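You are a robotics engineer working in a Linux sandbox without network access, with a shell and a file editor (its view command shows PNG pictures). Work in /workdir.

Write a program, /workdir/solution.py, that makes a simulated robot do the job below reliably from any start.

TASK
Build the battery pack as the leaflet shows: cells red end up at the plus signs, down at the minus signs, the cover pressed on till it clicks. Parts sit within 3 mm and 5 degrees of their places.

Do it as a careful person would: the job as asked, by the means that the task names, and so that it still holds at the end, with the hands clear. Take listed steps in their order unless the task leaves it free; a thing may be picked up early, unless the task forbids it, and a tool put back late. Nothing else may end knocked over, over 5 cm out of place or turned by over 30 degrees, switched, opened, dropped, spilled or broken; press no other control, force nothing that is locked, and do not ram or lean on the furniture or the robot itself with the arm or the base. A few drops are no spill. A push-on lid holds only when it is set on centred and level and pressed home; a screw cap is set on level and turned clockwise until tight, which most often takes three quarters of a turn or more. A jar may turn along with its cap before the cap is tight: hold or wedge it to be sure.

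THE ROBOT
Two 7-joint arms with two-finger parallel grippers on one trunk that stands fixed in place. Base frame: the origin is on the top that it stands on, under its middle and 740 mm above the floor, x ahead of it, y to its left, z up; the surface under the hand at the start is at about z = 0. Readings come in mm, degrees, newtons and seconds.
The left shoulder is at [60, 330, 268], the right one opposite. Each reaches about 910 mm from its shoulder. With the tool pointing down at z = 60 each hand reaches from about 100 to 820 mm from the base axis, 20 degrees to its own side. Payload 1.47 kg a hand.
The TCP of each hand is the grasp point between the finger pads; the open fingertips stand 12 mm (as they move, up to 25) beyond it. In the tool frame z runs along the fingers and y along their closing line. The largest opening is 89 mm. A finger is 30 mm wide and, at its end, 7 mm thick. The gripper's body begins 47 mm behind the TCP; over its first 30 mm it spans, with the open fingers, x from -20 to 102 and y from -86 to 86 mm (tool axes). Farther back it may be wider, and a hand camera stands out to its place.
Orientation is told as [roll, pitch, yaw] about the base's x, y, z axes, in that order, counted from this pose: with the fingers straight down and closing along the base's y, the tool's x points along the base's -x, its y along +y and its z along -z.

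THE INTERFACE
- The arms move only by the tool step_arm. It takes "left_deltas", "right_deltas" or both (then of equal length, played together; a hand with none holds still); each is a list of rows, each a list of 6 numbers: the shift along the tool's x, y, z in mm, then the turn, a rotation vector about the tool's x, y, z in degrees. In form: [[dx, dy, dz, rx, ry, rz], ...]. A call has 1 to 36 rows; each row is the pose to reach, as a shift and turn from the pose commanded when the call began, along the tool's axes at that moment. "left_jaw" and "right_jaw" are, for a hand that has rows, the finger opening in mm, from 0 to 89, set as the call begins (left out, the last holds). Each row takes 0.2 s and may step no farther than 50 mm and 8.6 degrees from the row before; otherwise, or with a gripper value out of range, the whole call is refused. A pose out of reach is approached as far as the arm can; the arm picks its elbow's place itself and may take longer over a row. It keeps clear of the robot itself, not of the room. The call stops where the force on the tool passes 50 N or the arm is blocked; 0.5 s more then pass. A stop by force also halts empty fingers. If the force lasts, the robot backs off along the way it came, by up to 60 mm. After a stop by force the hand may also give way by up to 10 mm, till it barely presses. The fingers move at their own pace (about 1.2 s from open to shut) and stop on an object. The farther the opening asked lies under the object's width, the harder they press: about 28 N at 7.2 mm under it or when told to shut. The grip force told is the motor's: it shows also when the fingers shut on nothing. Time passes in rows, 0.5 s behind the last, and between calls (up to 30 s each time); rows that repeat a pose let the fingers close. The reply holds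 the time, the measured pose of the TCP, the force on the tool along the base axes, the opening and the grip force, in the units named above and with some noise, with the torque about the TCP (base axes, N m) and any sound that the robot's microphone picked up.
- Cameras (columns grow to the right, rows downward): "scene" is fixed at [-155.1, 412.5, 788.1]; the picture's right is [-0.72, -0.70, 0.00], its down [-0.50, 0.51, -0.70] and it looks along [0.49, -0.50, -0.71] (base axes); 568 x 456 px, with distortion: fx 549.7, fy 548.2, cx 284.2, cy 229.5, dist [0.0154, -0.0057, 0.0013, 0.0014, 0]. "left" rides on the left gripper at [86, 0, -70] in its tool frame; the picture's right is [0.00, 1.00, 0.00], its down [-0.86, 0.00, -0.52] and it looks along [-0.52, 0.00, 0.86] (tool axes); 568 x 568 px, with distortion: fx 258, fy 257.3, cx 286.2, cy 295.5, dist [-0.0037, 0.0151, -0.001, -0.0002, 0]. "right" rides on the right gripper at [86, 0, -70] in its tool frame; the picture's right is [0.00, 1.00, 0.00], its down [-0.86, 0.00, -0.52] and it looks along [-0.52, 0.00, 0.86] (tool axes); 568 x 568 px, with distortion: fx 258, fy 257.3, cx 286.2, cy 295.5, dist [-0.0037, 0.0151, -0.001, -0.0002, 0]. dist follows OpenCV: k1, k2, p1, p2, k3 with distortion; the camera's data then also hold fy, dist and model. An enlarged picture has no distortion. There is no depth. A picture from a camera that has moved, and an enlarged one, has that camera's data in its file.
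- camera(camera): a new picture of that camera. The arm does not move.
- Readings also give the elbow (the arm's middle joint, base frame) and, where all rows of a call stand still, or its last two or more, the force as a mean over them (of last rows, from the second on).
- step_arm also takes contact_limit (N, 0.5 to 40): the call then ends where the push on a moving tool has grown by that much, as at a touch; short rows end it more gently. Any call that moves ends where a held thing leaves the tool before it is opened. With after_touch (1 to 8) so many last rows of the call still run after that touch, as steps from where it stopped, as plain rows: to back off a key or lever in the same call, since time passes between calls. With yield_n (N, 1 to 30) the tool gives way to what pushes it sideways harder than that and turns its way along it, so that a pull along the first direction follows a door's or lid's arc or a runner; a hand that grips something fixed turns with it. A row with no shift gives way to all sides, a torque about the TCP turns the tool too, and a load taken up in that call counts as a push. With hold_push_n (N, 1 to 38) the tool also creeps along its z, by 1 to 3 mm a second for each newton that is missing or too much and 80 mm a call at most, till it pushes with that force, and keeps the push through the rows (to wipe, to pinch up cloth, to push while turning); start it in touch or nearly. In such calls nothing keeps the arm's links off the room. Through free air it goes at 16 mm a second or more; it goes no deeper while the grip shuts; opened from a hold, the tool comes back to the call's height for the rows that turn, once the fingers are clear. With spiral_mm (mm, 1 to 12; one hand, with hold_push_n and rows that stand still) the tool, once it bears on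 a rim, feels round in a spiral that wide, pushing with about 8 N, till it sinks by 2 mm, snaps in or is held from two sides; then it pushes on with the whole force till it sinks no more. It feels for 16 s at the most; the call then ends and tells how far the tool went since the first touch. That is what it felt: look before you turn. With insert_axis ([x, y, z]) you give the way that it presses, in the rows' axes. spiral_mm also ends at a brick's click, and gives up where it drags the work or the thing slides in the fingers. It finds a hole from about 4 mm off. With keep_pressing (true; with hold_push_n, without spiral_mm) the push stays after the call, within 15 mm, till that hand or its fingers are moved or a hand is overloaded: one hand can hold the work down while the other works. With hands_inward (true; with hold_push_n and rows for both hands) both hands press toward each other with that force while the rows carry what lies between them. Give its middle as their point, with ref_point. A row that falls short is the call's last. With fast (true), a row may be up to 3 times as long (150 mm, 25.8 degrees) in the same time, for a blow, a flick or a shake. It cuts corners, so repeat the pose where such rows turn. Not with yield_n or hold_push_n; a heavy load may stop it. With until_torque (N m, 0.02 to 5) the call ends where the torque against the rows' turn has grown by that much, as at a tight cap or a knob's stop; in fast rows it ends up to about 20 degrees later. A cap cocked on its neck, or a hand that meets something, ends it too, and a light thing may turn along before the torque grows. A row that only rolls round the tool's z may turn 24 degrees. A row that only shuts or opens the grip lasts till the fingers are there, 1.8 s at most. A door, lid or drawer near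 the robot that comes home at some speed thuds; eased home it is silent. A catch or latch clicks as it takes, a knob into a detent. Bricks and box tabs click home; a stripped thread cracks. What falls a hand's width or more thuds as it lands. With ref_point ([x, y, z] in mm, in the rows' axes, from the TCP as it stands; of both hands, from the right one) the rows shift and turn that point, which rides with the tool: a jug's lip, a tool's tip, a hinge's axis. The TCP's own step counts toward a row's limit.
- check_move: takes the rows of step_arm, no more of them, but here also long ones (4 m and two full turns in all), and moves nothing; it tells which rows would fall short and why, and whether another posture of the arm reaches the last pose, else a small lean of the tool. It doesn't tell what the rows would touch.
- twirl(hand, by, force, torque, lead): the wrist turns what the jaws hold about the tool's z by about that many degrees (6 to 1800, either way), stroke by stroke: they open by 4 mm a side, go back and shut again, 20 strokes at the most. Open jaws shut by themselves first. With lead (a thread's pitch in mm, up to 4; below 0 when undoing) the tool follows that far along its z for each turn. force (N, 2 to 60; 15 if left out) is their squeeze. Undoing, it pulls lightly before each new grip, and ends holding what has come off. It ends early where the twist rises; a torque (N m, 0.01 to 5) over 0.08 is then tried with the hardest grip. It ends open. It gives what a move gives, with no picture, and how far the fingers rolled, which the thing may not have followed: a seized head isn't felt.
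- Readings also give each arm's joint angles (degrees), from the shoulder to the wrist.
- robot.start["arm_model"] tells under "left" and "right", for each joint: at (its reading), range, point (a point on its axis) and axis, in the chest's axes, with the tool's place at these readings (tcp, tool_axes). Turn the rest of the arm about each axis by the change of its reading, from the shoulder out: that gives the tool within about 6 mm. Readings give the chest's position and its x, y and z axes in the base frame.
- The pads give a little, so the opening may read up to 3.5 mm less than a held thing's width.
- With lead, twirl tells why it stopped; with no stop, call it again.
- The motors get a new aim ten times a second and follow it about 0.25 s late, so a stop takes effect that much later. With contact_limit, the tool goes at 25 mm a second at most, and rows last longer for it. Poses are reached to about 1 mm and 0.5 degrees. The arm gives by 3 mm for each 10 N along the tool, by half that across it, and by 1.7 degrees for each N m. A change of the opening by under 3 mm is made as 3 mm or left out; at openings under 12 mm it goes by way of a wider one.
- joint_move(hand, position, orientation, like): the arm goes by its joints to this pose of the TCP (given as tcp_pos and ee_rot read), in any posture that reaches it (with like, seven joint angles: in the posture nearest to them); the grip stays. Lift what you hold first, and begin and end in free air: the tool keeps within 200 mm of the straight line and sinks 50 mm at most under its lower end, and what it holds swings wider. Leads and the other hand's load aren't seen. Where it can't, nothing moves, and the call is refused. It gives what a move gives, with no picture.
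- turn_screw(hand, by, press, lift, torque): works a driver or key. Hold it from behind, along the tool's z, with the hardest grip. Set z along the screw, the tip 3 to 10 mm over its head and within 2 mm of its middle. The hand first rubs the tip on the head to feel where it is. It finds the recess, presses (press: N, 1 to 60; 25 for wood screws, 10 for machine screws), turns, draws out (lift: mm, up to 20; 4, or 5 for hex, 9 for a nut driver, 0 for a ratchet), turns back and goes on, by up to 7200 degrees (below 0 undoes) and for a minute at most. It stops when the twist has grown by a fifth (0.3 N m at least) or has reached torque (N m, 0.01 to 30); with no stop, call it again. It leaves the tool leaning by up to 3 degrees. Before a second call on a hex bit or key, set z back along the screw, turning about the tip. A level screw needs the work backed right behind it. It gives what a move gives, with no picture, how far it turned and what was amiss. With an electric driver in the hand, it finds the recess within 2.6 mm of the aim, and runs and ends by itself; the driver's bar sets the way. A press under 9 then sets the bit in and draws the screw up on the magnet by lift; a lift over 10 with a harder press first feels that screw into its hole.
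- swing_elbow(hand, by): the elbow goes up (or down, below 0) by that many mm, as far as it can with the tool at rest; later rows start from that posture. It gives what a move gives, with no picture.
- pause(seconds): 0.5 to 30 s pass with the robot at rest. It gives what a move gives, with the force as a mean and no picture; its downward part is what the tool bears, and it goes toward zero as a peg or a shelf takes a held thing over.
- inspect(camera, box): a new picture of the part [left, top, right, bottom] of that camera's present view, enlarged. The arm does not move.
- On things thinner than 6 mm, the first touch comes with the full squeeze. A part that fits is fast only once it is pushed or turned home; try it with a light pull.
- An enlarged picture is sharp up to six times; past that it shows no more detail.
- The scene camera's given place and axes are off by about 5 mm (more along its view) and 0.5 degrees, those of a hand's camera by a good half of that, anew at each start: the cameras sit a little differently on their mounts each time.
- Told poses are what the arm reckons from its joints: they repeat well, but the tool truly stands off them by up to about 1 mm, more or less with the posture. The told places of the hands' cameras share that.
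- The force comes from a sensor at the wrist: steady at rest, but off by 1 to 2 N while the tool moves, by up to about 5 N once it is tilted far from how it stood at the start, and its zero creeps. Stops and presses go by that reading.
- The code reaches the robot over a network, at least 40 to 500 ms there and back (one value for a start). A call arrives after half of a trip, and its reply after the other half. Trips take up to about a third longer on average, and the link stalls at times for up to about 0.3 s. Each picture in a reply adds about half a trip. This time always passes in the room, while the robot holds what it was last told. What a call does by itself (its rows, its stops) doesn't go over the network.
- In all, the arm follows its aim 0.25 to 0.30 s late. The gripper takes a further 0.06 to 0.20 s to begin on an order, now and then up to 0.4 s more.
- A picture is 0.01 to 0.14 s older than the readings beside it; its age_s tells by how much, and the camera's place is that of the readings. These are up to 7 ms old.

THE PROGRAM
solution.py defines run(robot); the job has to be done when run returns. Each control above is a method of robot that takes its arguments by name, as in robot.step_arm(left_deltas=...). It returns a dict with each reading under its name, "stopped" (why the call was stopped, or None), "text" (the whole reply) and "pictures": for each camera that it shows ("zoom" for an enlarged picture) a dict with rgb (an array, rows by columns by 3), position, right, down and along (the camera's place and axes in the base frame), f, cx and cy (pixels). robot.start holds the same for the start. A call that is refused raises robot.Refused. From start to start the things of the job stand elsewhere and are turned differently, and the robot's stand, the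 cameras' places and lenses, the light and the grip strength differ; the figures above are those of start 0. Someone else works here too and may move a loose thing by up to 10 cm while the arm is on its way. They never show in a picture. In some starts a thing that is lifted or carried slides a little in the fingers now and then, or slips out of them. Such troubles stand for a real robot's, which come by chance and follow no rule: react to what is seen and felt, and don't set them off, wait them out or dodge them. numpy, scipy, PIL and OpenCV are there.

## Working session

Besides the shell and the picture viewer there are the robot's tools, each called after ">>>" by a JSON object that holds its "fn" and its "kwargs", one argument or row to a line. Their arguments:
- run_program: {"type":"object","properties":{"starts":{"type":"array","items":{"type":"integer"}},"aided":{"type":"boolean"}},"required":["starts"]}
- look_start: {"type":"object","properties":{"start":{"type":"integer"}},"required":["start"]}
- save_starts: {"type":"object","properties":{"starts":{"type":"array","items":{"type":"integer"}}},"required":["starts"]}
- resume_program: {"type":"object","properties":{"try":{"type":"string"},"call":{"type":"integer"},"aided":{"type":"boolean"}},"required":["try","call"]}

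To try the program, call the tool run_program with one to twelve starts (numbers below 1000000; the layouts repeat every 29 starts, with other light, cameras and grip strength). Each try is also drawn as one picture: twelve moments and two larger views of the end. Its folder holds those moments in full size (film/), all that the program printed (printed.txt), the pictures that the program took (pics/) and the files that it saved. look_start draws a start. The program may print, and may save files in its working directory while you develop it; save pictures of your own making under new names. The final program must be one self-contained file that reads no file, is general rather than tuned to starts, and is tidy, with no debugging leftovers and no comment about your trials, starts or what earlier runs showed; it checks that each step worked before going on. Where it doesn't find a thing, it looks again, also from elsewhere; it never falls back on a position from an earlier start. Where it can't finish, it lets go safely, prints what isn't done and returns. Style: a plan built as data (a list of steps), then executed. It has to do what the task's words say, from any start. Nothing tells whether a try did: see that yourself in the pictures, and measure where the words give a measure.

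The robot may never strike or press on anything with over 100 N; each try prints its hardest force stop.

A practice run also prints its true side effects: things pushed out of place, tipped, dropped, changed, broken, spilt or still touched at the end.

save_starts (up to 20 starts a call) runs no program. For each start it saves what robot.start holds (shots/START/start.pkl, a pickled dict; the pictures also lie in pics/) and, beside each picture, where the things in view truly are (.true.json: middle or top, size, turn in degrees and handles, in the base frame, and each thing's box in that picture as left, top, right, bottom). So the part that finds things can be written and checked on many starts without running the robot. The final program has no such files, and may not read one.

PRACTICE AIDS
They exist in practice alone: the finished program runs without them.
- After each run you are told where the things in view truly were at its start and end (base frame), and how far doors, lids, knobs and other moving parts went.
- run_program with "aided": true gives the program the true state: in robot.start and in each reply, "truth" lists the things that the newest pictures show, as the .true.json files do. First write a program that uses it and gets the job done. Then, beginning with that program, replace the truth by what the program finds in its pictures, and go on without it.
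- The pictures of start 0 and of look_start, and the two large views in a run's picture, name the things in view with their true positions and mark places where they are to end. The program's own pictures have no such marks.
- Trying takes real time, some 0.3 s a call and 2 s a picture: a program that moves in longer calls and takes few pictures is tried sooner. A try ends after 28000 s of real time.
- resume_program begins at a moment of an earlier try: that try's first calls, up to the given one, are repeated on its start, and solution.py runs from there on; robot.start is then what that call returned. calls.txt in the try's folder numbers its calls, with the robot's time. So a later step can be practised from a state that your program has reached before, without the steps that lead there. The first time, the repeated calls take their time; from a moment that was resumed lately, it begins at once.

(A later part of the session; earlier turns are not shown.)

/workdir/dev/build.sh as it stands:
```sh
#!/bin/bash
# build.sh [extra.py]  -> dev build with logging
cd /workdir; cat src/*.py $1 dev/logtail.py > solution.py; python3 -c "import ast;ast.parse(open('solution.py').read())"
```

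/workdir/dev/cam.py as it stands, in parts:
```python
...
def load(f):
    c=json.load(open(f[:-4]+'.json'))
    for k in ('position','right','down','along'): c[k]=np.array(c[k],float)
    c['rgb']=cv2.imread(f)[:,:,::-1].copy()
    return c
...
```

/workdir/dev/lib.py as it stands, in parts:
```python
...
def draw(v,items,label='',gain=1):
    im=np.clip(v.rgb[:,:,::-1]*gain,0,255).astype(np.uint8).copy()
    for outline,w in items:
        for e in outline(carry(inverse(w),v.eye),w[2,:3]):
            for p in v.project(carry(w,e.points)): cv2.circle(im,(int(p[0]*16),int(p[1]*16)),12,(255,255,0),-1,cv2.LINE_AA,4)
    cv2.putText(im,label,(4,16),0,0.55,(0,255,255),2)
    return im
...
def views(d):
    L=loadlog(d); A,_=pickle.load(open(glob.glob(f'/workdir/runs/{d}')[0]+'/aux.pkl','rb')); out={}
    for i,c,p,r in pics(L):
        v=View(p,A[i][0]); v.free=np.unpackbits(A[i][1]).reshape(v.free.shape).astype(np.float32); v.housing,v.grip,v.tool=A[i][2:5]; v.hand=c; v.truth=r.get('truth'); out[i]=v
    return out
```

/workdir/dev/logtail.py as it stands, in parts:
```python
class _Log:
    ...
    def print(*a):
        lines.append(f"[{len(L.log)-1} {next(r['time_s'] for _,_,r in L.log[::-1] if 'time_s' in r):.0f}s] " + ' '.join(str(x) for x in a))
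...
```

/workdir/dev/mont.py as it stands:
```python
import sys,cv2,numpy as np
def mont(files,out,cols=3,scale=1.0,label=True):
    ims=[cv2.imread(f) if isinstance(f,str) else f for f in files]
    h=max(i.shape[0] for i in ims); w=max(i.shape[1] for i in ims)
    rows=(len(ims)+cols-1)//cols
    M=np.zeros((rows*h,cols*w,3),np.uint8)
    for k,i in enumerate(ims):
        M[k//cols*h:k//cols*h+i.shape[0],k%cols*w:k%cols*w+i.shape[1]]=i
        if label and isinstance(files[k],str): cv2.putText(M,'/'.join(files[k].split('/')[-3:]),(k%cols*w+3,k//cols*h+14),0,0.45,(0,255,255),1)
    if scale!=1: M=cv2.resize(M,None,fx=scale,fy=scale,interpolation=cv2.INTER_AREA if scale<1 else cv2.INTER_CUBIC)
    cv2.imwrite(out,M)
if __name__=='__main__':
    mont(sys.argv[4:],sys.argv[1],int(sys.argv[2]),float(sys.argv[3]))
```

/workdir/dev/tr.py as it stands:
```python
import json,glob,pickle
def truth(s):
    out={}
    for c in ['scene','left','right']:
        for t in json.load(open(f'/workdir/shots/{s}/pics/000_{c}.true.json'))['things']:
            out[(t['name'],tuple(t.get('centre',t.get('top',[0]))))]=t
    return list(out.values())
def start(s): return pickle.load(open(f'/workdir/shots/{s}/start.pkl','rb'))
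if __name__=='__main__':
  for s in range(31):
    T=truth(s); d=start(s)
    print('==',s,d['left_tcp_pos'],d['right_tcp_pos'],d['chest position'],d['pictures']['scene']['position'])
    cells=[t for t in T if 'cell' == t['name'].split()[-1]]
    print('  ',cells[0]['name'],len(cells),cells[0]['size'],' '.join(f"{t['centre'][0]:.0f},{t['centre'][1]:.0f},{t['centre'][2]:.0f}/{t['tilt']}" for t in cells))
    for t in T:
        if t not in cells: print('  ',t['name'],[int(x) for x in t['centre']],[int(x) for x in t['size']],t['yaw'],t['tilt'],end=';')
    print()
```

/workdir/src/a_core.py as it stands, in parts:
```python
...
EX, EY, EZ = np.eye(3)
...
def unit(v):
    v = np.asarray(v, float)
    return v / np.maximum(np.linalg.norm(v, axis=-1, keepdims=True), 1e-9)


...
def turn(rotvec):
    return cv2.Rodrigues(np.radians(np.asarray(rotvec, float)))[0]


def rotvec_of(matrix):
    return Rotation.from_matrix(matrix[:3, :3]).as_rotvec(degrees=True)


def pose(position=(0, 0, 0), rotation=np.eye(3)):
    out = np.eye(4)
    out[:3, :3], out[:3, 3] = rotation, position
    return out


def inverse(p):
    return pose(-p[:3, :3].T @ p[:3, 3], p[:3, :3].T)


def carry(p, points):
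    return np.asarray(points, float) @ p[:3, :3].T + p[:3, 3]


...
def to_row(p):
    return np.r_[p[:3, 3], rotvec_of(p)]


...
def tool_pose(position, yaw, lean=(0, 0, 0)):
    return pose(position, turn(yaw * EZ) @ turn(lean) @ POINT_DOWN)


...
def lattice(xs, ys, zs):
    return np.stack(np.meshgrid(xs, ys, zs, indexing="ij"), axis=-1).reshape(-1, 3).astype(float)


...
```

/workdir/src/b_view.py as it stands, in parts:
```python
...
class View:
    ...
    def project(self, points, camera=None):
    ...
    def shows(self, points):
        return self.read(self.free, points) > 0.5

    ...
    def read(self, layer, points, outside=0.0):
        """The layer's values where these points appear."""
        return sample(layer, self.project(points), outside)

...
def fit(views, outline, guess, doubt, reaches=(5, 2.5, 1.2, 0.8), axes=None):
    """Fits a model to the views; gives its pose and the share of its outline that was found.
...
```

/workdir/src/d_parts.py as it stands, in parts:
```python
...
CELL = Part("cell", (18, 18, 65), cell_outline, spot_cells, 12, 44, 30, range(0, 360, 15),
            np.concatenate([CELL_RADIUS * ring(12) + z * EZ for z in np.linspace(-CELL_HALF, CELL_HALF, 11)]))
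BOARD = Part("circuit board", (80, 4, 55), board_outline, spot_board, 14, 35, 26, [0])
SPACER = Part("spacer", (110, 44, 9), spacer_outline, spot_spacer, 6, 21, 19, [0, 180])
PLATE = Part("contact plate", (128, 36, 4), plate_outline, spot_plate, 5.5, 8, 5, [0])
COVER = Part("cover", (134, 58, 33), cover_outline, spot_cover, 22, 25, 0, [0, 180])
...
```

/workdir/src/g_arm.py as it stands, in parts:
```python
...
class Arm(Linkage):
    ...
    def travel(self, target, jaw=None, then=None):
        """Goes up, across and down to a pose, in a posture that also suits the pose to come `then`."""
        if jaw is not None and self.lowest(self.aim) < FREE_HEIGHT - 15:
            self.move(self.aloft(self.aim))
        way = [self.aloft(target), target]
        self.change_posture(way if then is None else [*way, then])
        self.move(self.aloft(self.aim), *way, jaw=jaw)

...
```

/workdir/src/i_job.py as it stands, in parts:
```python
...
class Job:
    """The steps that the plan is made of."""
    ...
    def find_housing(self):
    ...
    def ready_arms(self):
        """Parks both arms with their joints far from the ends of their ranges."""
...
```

View /workdir/view/b.png

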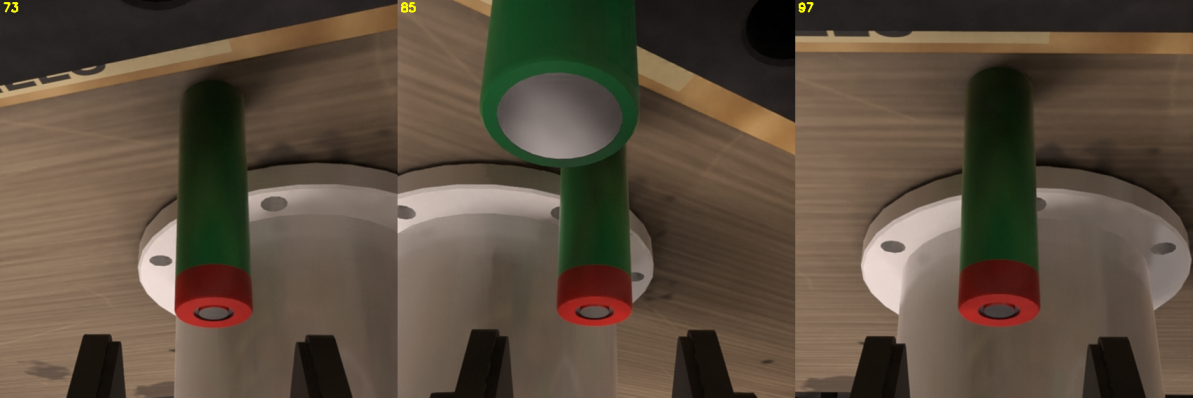

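View /workdir/view/a.png

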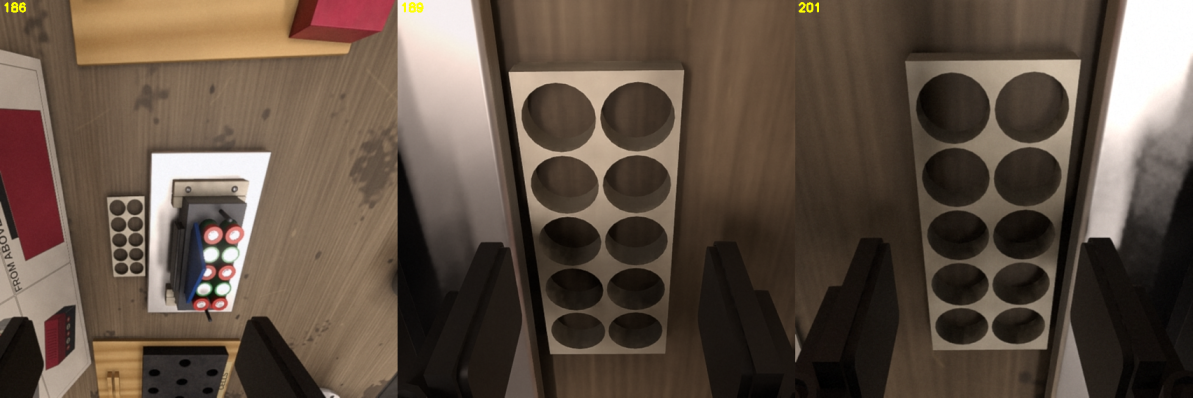

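```bash
cd /workdir/dev && cat > call.py <<'E'
import pickle,sys,glob,numpy as np
np.set_printoptions(precision=1,suppress=True,linewidth=170)
L=pickle.load(open(glob.glob('/workdir/runs/'+sys.argv[1])[0]+'/log.pkl','rb'))
for i in range(int(sys.argv[2]),int(sys.argv[-1])+1):
    n,k,r=L[i]
    if n=='inspect': print(i,'inspect',k['camera']); continue
    h=k.get('hand') or ('left' if 'left_deltas' in k else 'right')
    rows=k.get(h+'_deltas',[[]])
    print(i,h[0],len(rows),np.array(rows[-1]),{a:b for a,b in k.items() if 'deltas' not in a and n=='step_arm'},r[h+'_tcp_pos'],r[h+'_ee_rot'],'F',r[h+'_contact_force'],'w',r[h+'_grip_width'],np.round(r[h+'_joint angles']).astype(int),' | '.join(r['text'].split('chest axes')[1].split('\n')[1:]).replace('the force on the tool changed by as much as was asked; the commanded pose now lies on the row\'s line, as far along as the tool got','touch')[:260])
E
python3 call.py 013_start14 72 75; python3 call.py 013_start14 86 86;python3 call.py 013_start14 98 98; grep '^\[23 ' ../runs/013_start3/log.txt | grep cell | cut -c1-100;  grep -v '   fit\|   cell\|posture' ../runs/013_start16/log.txt | awk '/bore 2/{f=1} /bore 10/{exit} f' | grep -v 'insert \[[^0]\|insert \[0\.'| cut -c1-130; tail -9 ../runs/013_start16/log.txt | cut -c1-120
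```

```text
72 l 16 [-242.8  110.7   26.5  -14.8  -32.2  -75.3] {'left_jaw': 34.0} [171.5, 337.7, 105.4] [0.0, -30.1, 165.1] F [0.0, 0.2, 0.3] w 34.0 [-22 -43  31 170  12  78 -24] 
73 inspect left
74 l 8 [ 1.   2.  27.4  0.   0.1  0. ] {'contact_limit': 5} [171.6, 337.7, 105.5] [0.0, -30.0, 165.1] F [0.0, 0.2, 0.2] w 34.0 [-22 -43  31 170  12  78 -24] 
75 l 1 [0. 0. 0. 0. 0. 0.] {'left_jaw': 0.0} [171.6, 337.7, 105.5] [0.0, -30.0, 165.1] F [-0.1, 0.1, 0.2] w 0.0 [-22 -43  31 170  12  78 -24] 
86 l 8 [ 0.5  1.7 27.8 -0.1 -0.1  0.1] {'contact_limit': 5} [170.1, 350.8, 105.4] [-0.1, -29.7, -149.9] F [-0.1, 0.2, 0.4] w 34.0 [-37 -40  19 170  14  79  -2] 
98 l 8 [ 0.9  1.8 28.1 -0.1  0.1  0.1] {'contact_limit': 5} [169.6, 340.2, 99.4] [-0.3, -30.1, -179.9] F [-0.1, 0.4, 0.5] w 33.6 [-24 -39  25 170  11  77 -14] 
[23 40s]    cell 0.92 [271.09 237.61  43.62] [ 0.  0. -1.]
[23 40s]    cell 0.87 [371.72 236.92  44.  ] [ 0.  0. -1.]
[23 40s]    cell 0.86 [322.02 311.53  44.28] [ 0.  0. -1.]
[23 40s]    cell 0.86 [206.79 189.24  31.86] [0. 0. 1.]
[23 40s]    cell 0.78 [215.5  293.78  31.2 ] [0. 0. 1.]
[23 40s]    cell 0.72 [320.98 211.72  43.76] [-0. -0. -1.]
[23 40s]    cell 0.68 [321.76 262.15  43.85] [0. 0. 1.]
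[23 40s]    cell 0.67 [315.28  87.19  18.9 ] [-0.1  -0.99  0.09]
[23 40s]    cell 0.61 [402.41 275.95  44.23] [0. 0. 1.]
[23 40s]    cell 0.46 [416.94 160.55  39.97] [0. 0. 1.]
[23 40s]    cell 0.43 [321.16  81.37  46.38] [ 0.  0. -1.]
[23 40s]    cell 0.38 [322.77 111.52  35.86] [ 0.  0. -1.]
[23 40s]    cell 0.36 [321.96  94.95  39.82] [ 0.  0. -1.]
[23 40s]    fit cell 0.62 [272.18 236.97  44.82] [179.98  -0.    -0.03]
[23 40s]    fit cell 0.66 [372.19 236.27  45.03] [-179.99   -0.     -0.06]
[23 40s]    fit cell 0.63 [322.63 312.09  45.15] [-179.99   -0.     -0.09]
[23 40s]    fit cell 0.81 [207.41 189.38  32.69] [0.06 0.01 0.  ]
[23 40s]    fit cell 0.71 [215.82 293.1   32.85] [-0.02  0.05  0.  ]
[23 40s]    fit cell 0.61 [322.18 212.19  43.75] [180.    -0.     0.09]
[23 40s]    fit cell 0.68 [322.43 262.    44.57] [ 0.01 -0.04 -0.  ]
[23 40s]    fit cell 0.33 [315.26  87.62  18.22] [ 60.3  -66.6   67.84]
[23 40s]    fit cell 0.68 [403.   277.73  42.63] [ 0.01 -0.01  0.  ]
[23 40s]    fit cell 0.74 [416.36 160.1   42.48] [-0.01 -0.03  0.  ]
[23 40s]    fit cell 0.03 [321.4   81.57  46.76] [179.99  -0.     0.  ]
[23 40s]    fit cell 0.12 [323.46 113.3   36.31] [-179.99    0.      0.  ]
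[23 40s]    fit cell 0.07 [323.2   95.35  38.84] [-180.   -0.   -0.]
[49 96s] Done: cell, red end up, in bore 2.
[49 96s]   pick 152 left [422.36 195.99   9.07] tool [422.29 196.25  31.36] 103.0 -0.0 1.0 -0.0 open 34.0
[51 100s]   take 0.98 [ 0.69 -0.08  0.79 -0.65 -0.19 -0.01]
[53 104s]   shut 18.0 28.3 [0.3 0.3 0.3]
[56 110s]   in hand 0.84 [-0.06  0.31  0.13 -0.    0.19  0.26]
[56 110s]   handover 90.0 0.0 45.0 0.0 | -15.0 43.0 12.0 0.0
[59 115s]   take 0.99 [ 0.43 -0.05 -1.06 -0.25  0.01  0.15]
[61 120s]   shut 18.0 27.8 [-2.   0.3  2.5]
[68 133s]   in hand 0.99 [ 0.1   0.17 -0.48 -0.08  0.01  0.  ]
[69 138s]   insert [0 0] [0.94 0.41 1.95] rel 0.46875 [ 0.  -0.9  3. ]
[72 142s]   sits 1.0 [ 0.29  0.47  0.98 -0.17  0.25  0.  ]
[72 142s] Done: cell, red end up, in bore 5.
[72 142s]   pick 156 left [302.1  188.52  15.47] tool [302.6  191.83  37.65] 84.0 0.0 3.0 -0.0 open 34.0
[75 149s]   take 0.97 [ 1.27 -0.67  1.4   1.06  3.26 -0.6 ]
[77 154s]   shut 18.0 27.9 [-0.1  0.9  0.5]
[80 159s]   in hand 0.83 [-0.21  0.33  0.02  0.06 -0.12  0.46]
[80 159s]   handover 90.0 0.0 41.0 0.0 | 105.0 -11.0 -40.0 -0.0
[86 170s]   take 0.91 [-0.73 -0.71  0.4   0.27 -0.89 -0.15]
[88 174s]   shut 18.5 28.4 [-1.2  1.   2.3]
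[94 187s]   in hand 0.92 [ 0.2   0.17  0.76  0.15  0.14 -0.  ]
[95 193s]   insert [0 0] [ 0.52  0.28 11.81] rel 12.1875 [ 0.1 -0.1  0.4]
[98 196s]   sits 1.0 [ 0.21  0.22  0.69 -0.05  0.22  0.  ]
[98 196s] Done: cell, red end up, in bore 6.
[98 196s]   pick 217 left [180.81 390.92  10.42] tool [183.5  390.83  34.51] -2.0 0.0 27.0 -0.0 open 34.0
[104 213s]   take 1.0 [-1.19 -0.41 -0.09  2.36  1.54  0.26]
[106 218s]   shut 18.0 27.6 [-0.2  0.2 -0.1]
[109 228s] REFUSED joint_move it found no way there; nothing moved
[111 232s]   in hand 0.79 [-0.29  0.37  1.12 -0.18 -0.32  0.29]
[111 232s]   handover 90.0 -0.0 60.0 -0.0 | 180.0 -60.0 0.0 0.0
[114 239s]   take 0.92 [-0.19 -0.67 -0.16  0.79  0.15 -0.58]
[116 243s]   shut 18.0 28.0 [-2.1  1.   4.7]
[123 257s]   in hand 0.66 [-0.21  0.2   1.13 -0.63 -5.98 -0.04]
[125 259s]   in hand 0.69 [-0.34 -0.19  0.13 -0.56  2.33 -0.05]
[126 263s]   insert [0 0] [-0.25  0.11 44.59] rel 5.625 [-0.1 -0.5  1. ]
[127 264s]   insert [0 0] [ 0.05  0.31 44.49] rel 5.625 [-0.4 -0.2  1.2]
[150 300s]   sits 1.0 [ 0.36 -0.7   1.15  0.26  0.25 -0.  ]
[150 300s] Done: cell, red end up, in bore 9.
[150 300s]   pick 227 left [176.69 280.2    9.53] tool [180.62 280.19  33.45] -0.0 -0.0 30.0 -0.0 open 34.0
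[155 311s]   take 1.0 [ 0.13 -0.61  0.21 -0.01  0.02 -0.  ]
[157 315s]   shut 18.0 28.0 [0.  0.  0.1]
[162 324s]   in hand 0.82 [-0.58  0.24  0.15 -0.2  -0.22  0.32]
[162 324s]   handover 90.0 0.0 60.0 0.0 | 180.0 -60.0 0.0 0.0
[165 331s]   take 1.0 [ 0.34 -0.74 -0.53  0.81  0.41 -0.6 ]
[167 335s]   shut 18.0 28.6 [-2.1  0.5  3.6]
[174 349s]   in hand 0.92 [ 0.71  0.06 -0.24 -0.96 -0.2   0.  ]
[176 351s]   in hand 0.92 [ 0.01 -0.13  0.02 -0.12  0.04 -0.  ]
[177 356s]   insert [0 0] [-0.02  0.07 13.25] rel 14.0625 [-0.1 -0.7  0.4]
[180 359s]   sits 1.0 [ 0.22 -0.23  0.6   0.07  0.24  0.  ]
[285 556s]   take 1.0 [ 0.21  0.58  0.52  1.16 -0.38 -0.04]
[287 561s]   shut 58.1 27.2 [ 0.3 -0.5  0.8]
[288 563s]   posture right -2 -> 1 [ 20. -29.  26. 173.  22.  35. -77.] None
[290 567s]   in hand 0.91 [ 0.18 -0.11  0.03 -0.02 -0.84  0.08]
[291 570s]   insert [0 0] [-0.02  0.38  0.52] rel 0 [ 0.2 -1.   0.9]
[292 573s]   ! snap None
[292 573s]   press 26 [345.   50.3  94. ] [ -5.7 -11.4  25.1]
[297 580s]   sits 1.0 [ 0.18 -0.32 -0.92  0.11 -0.38  0.13]
[297 580s] Done: cover pressed on.
```

```bash
cd /workdir/dev && python3 -c "
from tr import truth
for s in (0,3,9):
  for t in truth(s):
    if 'green' not in t['name']: print(s,t['name'],t.get('centre'),t.get('size'))
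" | sort -k2,4 -u
cat > x6.py <<'E'

def run(robot):
    job=Job(robot); job.find_housing(); job.ready_arms(); arm=job.rig.left
    arm.travel(tool_pose([200,330,150],180,(0,-30,0)),34)
    for jaw in (34,):
      for lean,yaw in ((0,180),(15,180),(30,180),(45,180),(60,180),(30,150)):
        for z in (30,75):
            rs=np.arange(170,64,-3)
            rows=[to_row(inverse(arm.aim)@tool_pose([60+r,330,z],yaw,(0,-lean,0))).tolist() for r in rs]
            r=robot.check_move(left_deltas=rows)
            print(lean,yaw,z,r['text'][:330].replace('\n',' '))
E
cd ..; dev/build.sh dev/x6.py
```

```text
3 battery leaflet [599.0, -155.0, 133.0] [420.0, 193.0, 265.0]
0 battery leaflet [604.0, -138.0, 133.0] [420.0, 193.0, 265.0]
9 battery leaflet [606.0, -20.0, 133.0] [420.0, 193.0, 265.0]
0 blue circuit board [445.0, 145.0, 37.0] [80.0, 4.0, 55.0]
0 cell housing [349.0, -150.0, 53.0] [134.0, 66.0, 77.0]
9 pack jig [345.0, -50.0, 16.0] [220.0, 130.0, 32.0]
0 red pack cover [232.0, -411.0, 26.0] [134.0, 58.0, 33.0]
0 white cell spacer [327.0, -467.0, 22.0] [110.0, 44.0, 9.0]
0 yellow contact plate [405.0, -469.0, 19.0] [128.0, 36.0, 4.0]
```

>>> {"fn": "run_program", "kwargs": {
  "starts": [14],
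  "aided": true
}}

```text
start 14: the program ran to its end; ended at 21 s after 15 calls; force stops 0; side effects: none; picture: runs/014_start14/film.png
truly, at the start (base frame, mm): green cell middle [220.0, 435.0, 44.0], turned -90.0 degrees; green cell middle [220.0, 385.0, 44.0], turned -90.0 degrees; green cell middle [154.0, 341.0, 33.0], turned -67.0 degrees; green cell middle [270.0, 460.0, 44.0], turned -90.0 degrees; green cell middle [270.0, 410.0, 44.0], turned -90.0 degrees; green cell middle [270.0, 360.0, 44.0], turned -90.0 degrees; green cell middle [298.0, 240.0, 16.0], turned -176.0 degrees; green cell middle [320.0, 435.0, 44.0], turned -90.0 degrees; green cell middle [320.0, 385.0, 44.0], turned -90.0 degrees; green cell middle [320.0, 335.0, 44.0], turned -90.0 degrees; blue circuit board middle [393.0, 385.0, 37.0], turned -90.0 degrees; white cell spacer middle [282.0, -183.0, 22.0], turned -94.0 degrees; yellow contact plate middle [360.0, -188.0, 19.0], turned -94.0 degrees; red pack cover middle [193.0, -136.0, 26.0], turned -91.0 degrees; orange t-shirt middle [405.0, -414.0, 35.0], its own corners (two of the hem, then the upper outer ends) [[410.0, -333.0, 2.0], [428.0, -409.0, 1.0], [307.0, -430.0, 1.0], [478.0, -353.0, 3.0]], the middle of its top edge [352.0, -506.0, 2.0], 17% lying open; pack parts board middle [267.0, -182.0, 9.0], turned -94.0 degrees
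truly, at the end (base frame, mm): green cell middle [220.0, 435.0, 44.0], turned -90.0 degrees; green cell middle [220.0, 385.0, 44.0], turned -90.0 degrees; green cell middle [154.0, 341.0, 33.0], turned -67.0 degrees; green cell middle [270.0, 460.0, 44.0], turned -90.0 degrees; green cell middle [270.0, 410.0, 44.0], turned -90.0 degrees; green cell middle [270.0, 360.0, 44.0], turned -90.0 degrees; green cell middle [298.0, 240.0, 16.0], turned -176.0 degrees; green cell middle [320.0, 435.0, 44.0], turned -90.0 degrees; green cell middle [320.0, 385.0, 44.0], turned -90.0 degrees; green cell middle [320.0, 335.0, 44.0], turned -90.0 degrees; blue circuit board middle [393.0, 385.0, 37.0], turned -90.0 degrees; white cell spacer middle [282.0, -183.0, 22.0], turned -94.0 degrees; yellow contact plate middle [360.0, -188.0, 19.0], turned -94.0 degrees; red pack cover middle [193.0, -136.0, 26.0], turned -91.0 degrees; cell board middle [300.0, 385.0, 15.0], turned -90.0 degrees; cell housing middle [299.0, 100.0, 53.0], turned -90.0 degrees
[15 16s] 30 150 75 left hand would fall short: row 20, 21, 22, 23, 24, 25, 26, 27, 28, 29, 30, 31, 3
```

```bash
cd /workdir; cut -c1-330 runs/014_start14/log.txt
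```

```text
[4 16s] 0 180 30 left hand would fall short: row 1, 2, 3, 4, 5, 6, 7, 8, 9, 10, 11, 12, 13, 14, 15, 16, 17, 18, 19, 20, 21, 22, 23, 24, 25, 26, 27, 28, 29, 30, 31, 32, 33, 34, 35, 36 (row 1: joint 4 at its end (1 is at the shoulder); short by 10.0 mm and 3.0 degrees; no clear posture reaches the last pose from here)
[5 16s] 0 180 75 left hand would fall short: row 7, 8, 9, 10, 11, 12, 13, 14, 15, 16, 17, 18, 19, 20, 21, 22, 23, 24, 25, 26, 27, 28, 29, 30, 31, 32, 33, 34, 35, 36 (row 7: joint 2, 4 at its end (1 is at the shoulder); short by 5.0 mm and 0.0 degrees; no clear posture reaches the last pose from here)
[6 16s] 15 180 30 left hand would fall short: row 22, 23, 24, 25, 26, 27, 28, 29, 30, 31, 32, 33, 34, 35, 36 (row 22: the arm would meet the robot's body; short by 5.0 mm and 0.0 degrees; no clear posture reaches the last pose from here)
[7 16s] 15 180 75 left hand would fall short: row 25, 26, 27, 28, 29, 30, 31, 32, 33, 34, 35, 36 (row 25: the arm would meet the robot's body; short by 5.0 mm and 0.0 degrees; no clear posture reaches the last pose from here)
[8 16s] 30 180 30 left hand would fall short: row 27, 28, 29, 30, 31, 32, 33, 34, 35, 36 (row 27: the arm would meet the robot's body; short by 5.0 mm and 0.0 degrees; no clear posture reaches the last pose from here)
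[9 16s] 30 180 75 left hand would fall short: row 23, 24, 25, 26, 27, 28, 29, 30, 31, 32, 33, 34, 35, 36 (row 23: the arm would meet the robot's body; short by 3.0 mm and 0.0 degrees; no clear posture reaches the last pose from here)
[10 16s] 45 180 30 left hand would fall short: row 26, 27, 28, 29, 30, 31, 32, 33, 34, 35, 36 (row 26: the arm would meet the robot's body; short by 5.0 mm and 0.0 degrees; no clear posture reaches the last pose from here)
[11 16s] 45 180 75 left hand would fall short: row 23, 24, 25, 26, 27, 28, 29, 30, 31, 32, 33, 34, 35, 36 (row 23: the arm would meet the robot's body; short by 6.0 mm and 0.0 degrees; no clear posture reaches the last pose from here)
[12 16s] 60 180 30 left hand would fall short: row 24, 25, 26, 27, 28, 29, 30, 31, 32, 33, 34, 35, 36 (row 24: the arm would meet the robot's body; short by 6.0 mm and 0.0 degrees; no clear posture reaches the last pose from here)
[13 16s] 60 180 75 left hand would fall short: row 22, 23, 24, 25, 26, 27, 28, 29, 30, 31, 32, 33, 34, 35, 36 (row 22: the arm would meet the robot's body; short by 3.0 mm and 0.0 degrees; no clear posture reaches the last pose from here)
[14 16s] 30 150 30 left hand would fall short: row 23, 24, 25, 26, 27, 28, 29, 30, 31, 32, 33, 34, 35, 36 (row 23: the arm would meet the robot's body; short by 3.0 mm and 0.0 degrees; no clear posture reaches the last pose from here)
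[15 16s] 30 150 75 left hand would fall short: row 20, 21, 22, 23, 24, 25, 26, 27, 28, 29, 30, 31, 32, 33, 34, 35, 36 (row 20: the arm would meet the robot's body; short by 4.0 mm and 0.0 degrees; no clear posture reaches the last pose from here)
```

```bash
cd /workdir/dev && cat > t12.py <<'E'
from lib import *
import sys
# in-hand overlay: grip stored with the NEXT held view or the same
W=views(sys.argv[1]); P={p.name:p for p in (CELL,BOARD,SPACER,PLATE,COVER)}
ims=[]
for i in map(int,sys.argv[2:]):
    v=W[i]
    ims.append(draw(v,[(P[v.grip[0]].outline,v.tool@inverse(v.grip[1]))] if v.grip else [],str(i),1.5))
mont(ims,'/workdir/view/a.png',3,0.8)
E
python3 t12.py 013_start16 123 125 176; python3 call.py 013_start16 115 122
```

```text
115 r 8 [ 1.3  0.1 28.2 -0.2 -0.8  0.5] {'contact_limit': 5} [320.7, -40.2, 236.8] [-60.2, -0.7, 179.9] F [-1.6, 1.2, 2.7] w 34.1 [-19 -38  38 158  90  77 -30] 
116 r 1 [0. 0. 0. 0. 0. 0.] {'right_jaw': 0.0} [321.0, -40.4, 237.5] [-60.3, -0.6, 179.9] F [-2.1, 1.0, 4.7] w 18.0 [-19 -38  37 158  90  77 -30] 
117 l 1 [0. 0. 0. 0. 0. 0.] {'left_jaw': 30.0} [320.4, 15.0, 234.6] [0.0, 60.1, 89.9] F [0.4, -0.1, 0.5] w 30.0 [ 93 -50 -56 163  36  11 -90] 
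118 l 4 [  0.  -0. -70.   0.   0.   0.] {} [319.6, 75.8, 268.4] [0.0, 60.1, 89.9] F [-0.2, 0.1, -0.4] w 30.0 [ 70 -56 -47 164  28  30 -84] 
119 l 1 [0. 0. 0. 0. 0. 0.] {} [319.7, 75.8, 268.4] [0.1, 60.1, 89.9] F [0.1, 0.2, 0.0] w 30.0 [ 70 -56 -47 164  28  30 -84] 
120 l 1 [] {} [320.1, 75.3, 268.6] [-0.2, 60.0, 89.8] F [-0.5, 0.2, 0.4] w 30.0 [  -1  -38   14  158   76   71 -116] 
121 l 12 [-165.9  -19.7 -290.1   -0.1  -60.    -0.1] {} [340.5, 410.0, 270.2] [0.0, 0.0, 90.1] F [0.0, 0.2, 0.1] w 30.0 [ -27  -38    9  142    5   75 -111] 
122 r 18 [ 31.3  27.8  72.7 -47.1 -46.4 -81.3] {} [351.4, 8.4, 176.1] [-0.5, 0.2, -90.0] F [0.0, -0.1, 0.4] w 18.0 [-20  -2  69 127   3  54 -43] 
```

View /workdir/view/a.png

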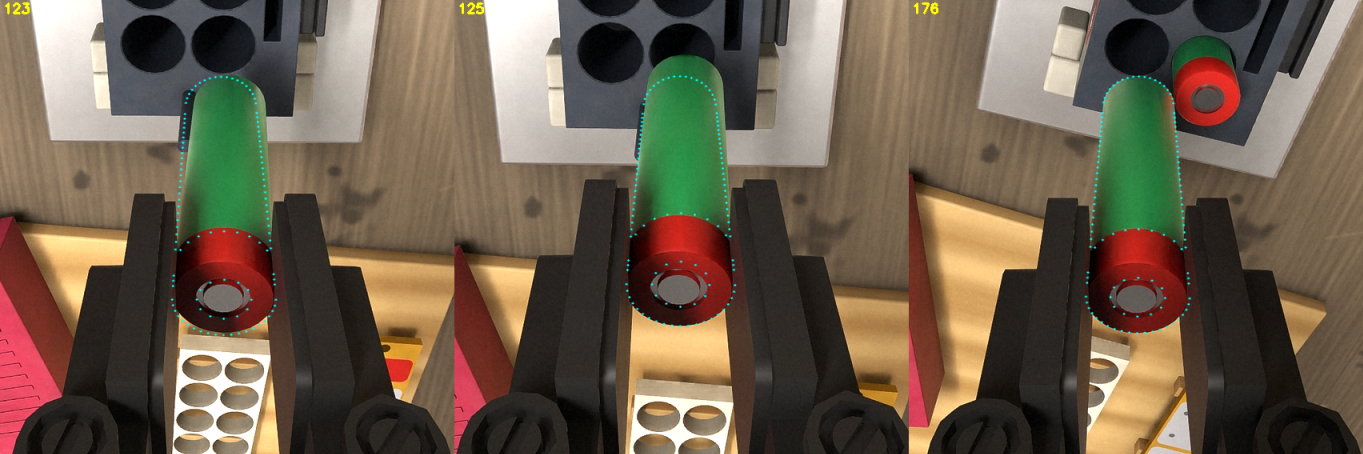

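```bash
cd /workdir/dev && cat > t11.py <<'E'
from lib import *
import lib
ims=[]
for d,i,c in (('013_start9',149,[443,235,36.5]),('013_start16',227,[443,335,36.5]),('013_start9',19,[443,235,36.5])):
    v=views(d)[i]
    w,s=fit([v],board_outline,pose(c,turn(-90*EZ)),(2,2,1,1,.3,1)); print(s,w[:3,3],rotvec_of(w))
    P=lattice(np.arange(-45,45,.2),[-2],np.arange(30,-30,-.2)).reshape(450,300,3).transpose(1,0,2)
    im=np.stack([v.read(v.rgb[...,k],carry(w,P)) for k in (2,1,0)],2)
    y=im[...,2]-im[...,0]
    for prof,f in ((y[50:70].mean(0),lambda k:-45+.2*k),(y[:,215:235].mean(1),lambda k:30-.2*k)):
        g=abs(ndimage.gaussian_filter1d(prof,3,order=1)); print([round(f(k),1) for k in range(1,len(g)-1) if g[k]>g[k-1] and g[k]>=g[k+1] and g[k]>0.4*g.max()])
    ims.append(np.clip(im*2,0,255).astype(np.uint8))
cv2.imwrite('/workdir/view/a.png',np.hstack(ims))
E
python3 t11.py
```

```text
0.7801418439716312 [442.68 235.52  36.4 ] [  0.36  -0.13 -90.34]
[-28.8, -20.6, -16.6, -8.2, -4.4, 3.8, 7.8, 16.0, 19.8, 28.0, 40.6]
[27.2, 13.4]
0.7352941176470589 [442.59 334.86  36.19] [  0.25   0.1  -90.06]
[-39.6, -29.2, -20.8, -17.0, -8.6, -4.8, 3.4, 7.2, 15.4, 19.4, 27.6, 43.6]
[26.4, 13.4]
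0.74 [443.47 235.83  35.99] [ -0.25   0.25 -91.15]
[-39.8, -29.2, -21.2, -16.8, -8.8, -4.4, 3.4, 7.6, 15.6, 19.6, 28.0, 43.0]
[26.8, 13.4]
```

View /workdir/view/a.png

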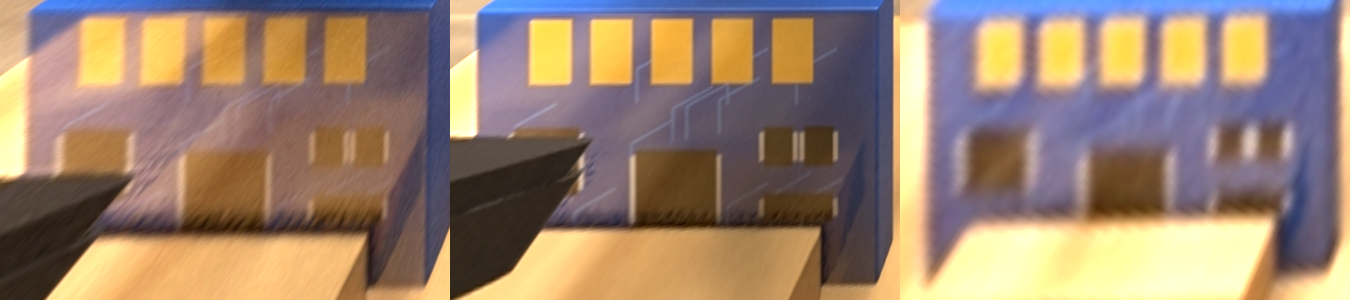

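```bash
cd /workdir/dev && cat > t11.py <<'E'
from lib import *
ims=[]
for d,lo,w in (('013_start3',233,pose([208,-41,72],turn(-141*EZ))),('013_start9',176,pose([364,-46,70],turn(-90*EZ)))):
    W=views(d)
    c=sorted([(-unit(carry(inverse(w),v.eye))[1],i) for i,v in W.items() if i>lo and v.shows(w[None,:3,3])[0]])[:2]; print(c)
    for _,i in c:
        v=W[i]; p=v.project(w[None,:3,3])[0].astype(int)
        a=np.pad(np.clip(v.rgb[...,::-1]*1.4,0,255),((80,80),(80,80),(0,0)))[p[1]:p[1]+160,p[0]:p[0]+160]
        ims.append(cv2.resize(a.astype(np.uint8),None,fx=2,fy=2))
cv2.imwrite('/workdir/view/a.png',np.hstack(ims))
E
python3 t11.py
```

```text
[(np.float64(-0.578076482449833), 243), (np.float64(-0.45095373491574003), 239)]
[(np.float64(-0.3025827014440428), 233), (np.float64(-0.3014995293150455), 222)]
```

View /workdir/view/a.png

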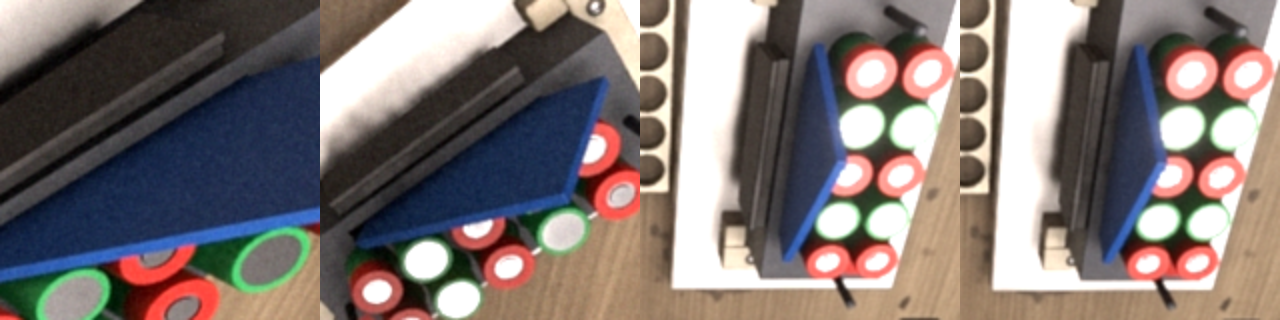

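```bash
cd /workdir; for s in 1 2 16; do awk '/bore 8/{f=1} f' runs/013_start$s/log.txt | grep 'insert\|sits\|in hand' | cut -c1-100; done | head -40; cat runs/013_start*/log.txt | grep 'insert \[0 0\]' | grep 'rel [01]\.' | cut -c1-90 | head -12
```

```text
[146 254s]   in hand 0.85 [ 0.34 -0.77 -0.52 -0.05 -0.25  0.05]
[147 258s]   insert [0 0] [-0.18 -0.05 17.55] rel 17.875 [-0.9 -0.2 -0.2]
[151 262s]   sits 1.0 [ 0.23 -0.35  0.75  0.15  0.16 -0.19]
[165 285s]   in hand 0.93 [ 0.05 -0.78  0.18  0.07  0.04  0.23]
[166 287s]   insert [0 0] [-0.19  0.04 17.34] rel 17.8125 [0.3 0.5 0.2]
[170 291s]   sits 0.54 [-0.72 -0.21  0.31 -0.04 -0.06 -0.17]
[177 303s]   in hand 1.0 [ 0.39 -0.86  1.88  0.03  0.04 -0.03]
[178 305s]   insert [0 0] [ 0.05 -0.29  1.23] rel 0.9375 [0.1 0.4 0.2]
[182 309s]   sits 0.94 [0.57 0.   0.23 0.   0.01 0.02]
[189 322s]   in hand 0.94 [ 0.44 -0.89  0.13  0.04 -0.8   0.23]
[190 325s]   insert [0 0] [ 0.22 -0.02  0.9 ] rel 0 [0.1 0.4 1.8]
[196 334s]   sits 1.0 [-0.13  0.37 -0.71  0.02 -0.48 -0.03]
[152 312s]   in hand 0.97 [ 0.29  0.31 -0.39 -0.16 -0.38  0.1 ]
[153 317s]   insert [0 0] [ 0.69  0.45 31.94] rel 18.28125 [ 0.  -0.1 -0.5]
[154 319s]   insert [0 0] [ 0.09  0.05 18.54] rel 18.28125 [-0.6  0.3  0. ]
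[158 324s]   sits 1.0 [ 0.23 -0.02  0.83  0.02  0.11 -0.35]
[172 351s]   in hand 0.96 [ 0.23  0.4   0.02 -0.02  0.03 -0.  ]
[173 354s]   insert [0 0] [-0.29  0.05 18.28] rel 18.109375 [0.1 0.2 0.5]
[177 359s]   sits 0.58 [-0.37  0.61  0.23  0.11 -0.12 -0.27]
[184 373s]   in hand 1.0 [-0.24  0.41  0.05  0.06 -0.17  0.14]
[185 376s]   insert [0 0] [ 0.07 -0.16  2.19] rel 2.1875 [ 0.3 -0.1  0.1]
[189 382s]   sits 0.93 [ 0.59  0.02  0.32  0.05  0.24 -0.46]
[196 398s]   in hand 1.0 [-0.33  0.65 -0.05  0.12 -0.35  0.19]
[197 402s]   insert [0 0] [0.26 0.1  1.22] rel 0 [0.2 0.4 2. ]
[203 412s]   sits 1.0 [-0.05  0.26 -0.96 -0.04 -0.57  0.17]
[244 485s]   in hand 0.83 [ 0.11  0.53 -0.24  0.07 -0.07 -0.08]
[245 489s]   insert [0 0] [-0.28  0.15 17.58] rel 17.46875 [0.2 0.5 0. ]
[249 494s]   sits 1.0 [-0.13 -0.33  0.75  0.12  0.04 -0.17]
[263 520s]   in hand 0.9 [ 0.18 -0.12  0.14 -0.01  0.07 -0.01]
[264 523s]   insert [0 0] [ 0.88  0.02 20.7 ] rel 18.109375 [ 0.1 -0.9  3.9]
[265 524s]   insert [0 0] [ 1.18  0.42 20.2 ] rel 18.109375 [-0.2 -2.1  7.9]
[267 527s]   insert [0.9 0. ] [-0.02  0.42 16.9 ] rel 18.109375 [ 0.3 -0.9  1.4]
[271 532s]   sits 0.54 [-0.94  0.19  0.39 -0.09 -0.1   0.29]
[278 545s]   in hand 0.94 [-0.23 -0.11  0.39  0.03 -0.35 -0.03]
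[279 548s]   insert [0 0] [ 0.65 -0.14  2.98] rel 2.8125 [ 0.4 -0.1  0.1]
[283 552s]   sits 0.94 [ 0.2   0.62  0.07 -0.02  0.3   0.16]
[290 567s]   in hand 0.91 [ 0.18 -0.11  0.03 -0.02 -0.84  0.08]
[291 570s]   insert [0 0] [-0.02  0.38  0.52] rel 0 [ 0.2 -1.   0.9]
[297 580s]   sits 1.0 [ 0.18 -0.32 -0.92  0.11 -0.38  0.13]
[53 98s]   insert [0 0] [ 0.17 -0.39  1.97] rel 0.46875 [-0.6  0.2  0.7]
[79 142s]   insert [0 0] [-0.3   0.32  1.86] rel 0.46875 [-0.4 -0.2  0.1]
[178 305s]   insert [0 0] [ 0.05 -0.29  1.23] rel 0.9375 [0.1 0.4 0.2]
[55 122s]   insert [0 0] [-0.52  0.15  2.57] rel 0.46875 [ 0.  -0.7  3.5]
[31 68s]   insert [0 0] [ 0.66 -0.02  1.94] rel 1.875 [0.5 0.1 0.9]
[69 138s]   insert [0 0] [0.94 0.41 1.95] rel 0.46875 [ 0.  -0.9  3. ]
[31 69s]   insert [0 0] [ 0.16 -0.02  2.28] rel 1.40625 [0.3 0.1 2.4]
[55 117s]   insert [0 0] [ 0.44 -0.19  1.83] rel 0.46875 [0.  0.7 3.2]
[77 144s]   insert [0 0] [ 0.33 -0.2   2.17] rel 0.46875 [0.  0.5 1.4]
[33 62s]   insert [0 0] [-0.16 -0.    2.04] rel 0.9375 [ 0.1 -0.2  0.8]
[59 105s]   insert [0 0] [-1.62  0.04 45.25] rel 0.46875 [-0.3 -0.1  0.8]
[60 107s]   insert [0 0] [ 0.48  0.04 45.25] rel 0.46875 [-0.1  0.   0.6]
```

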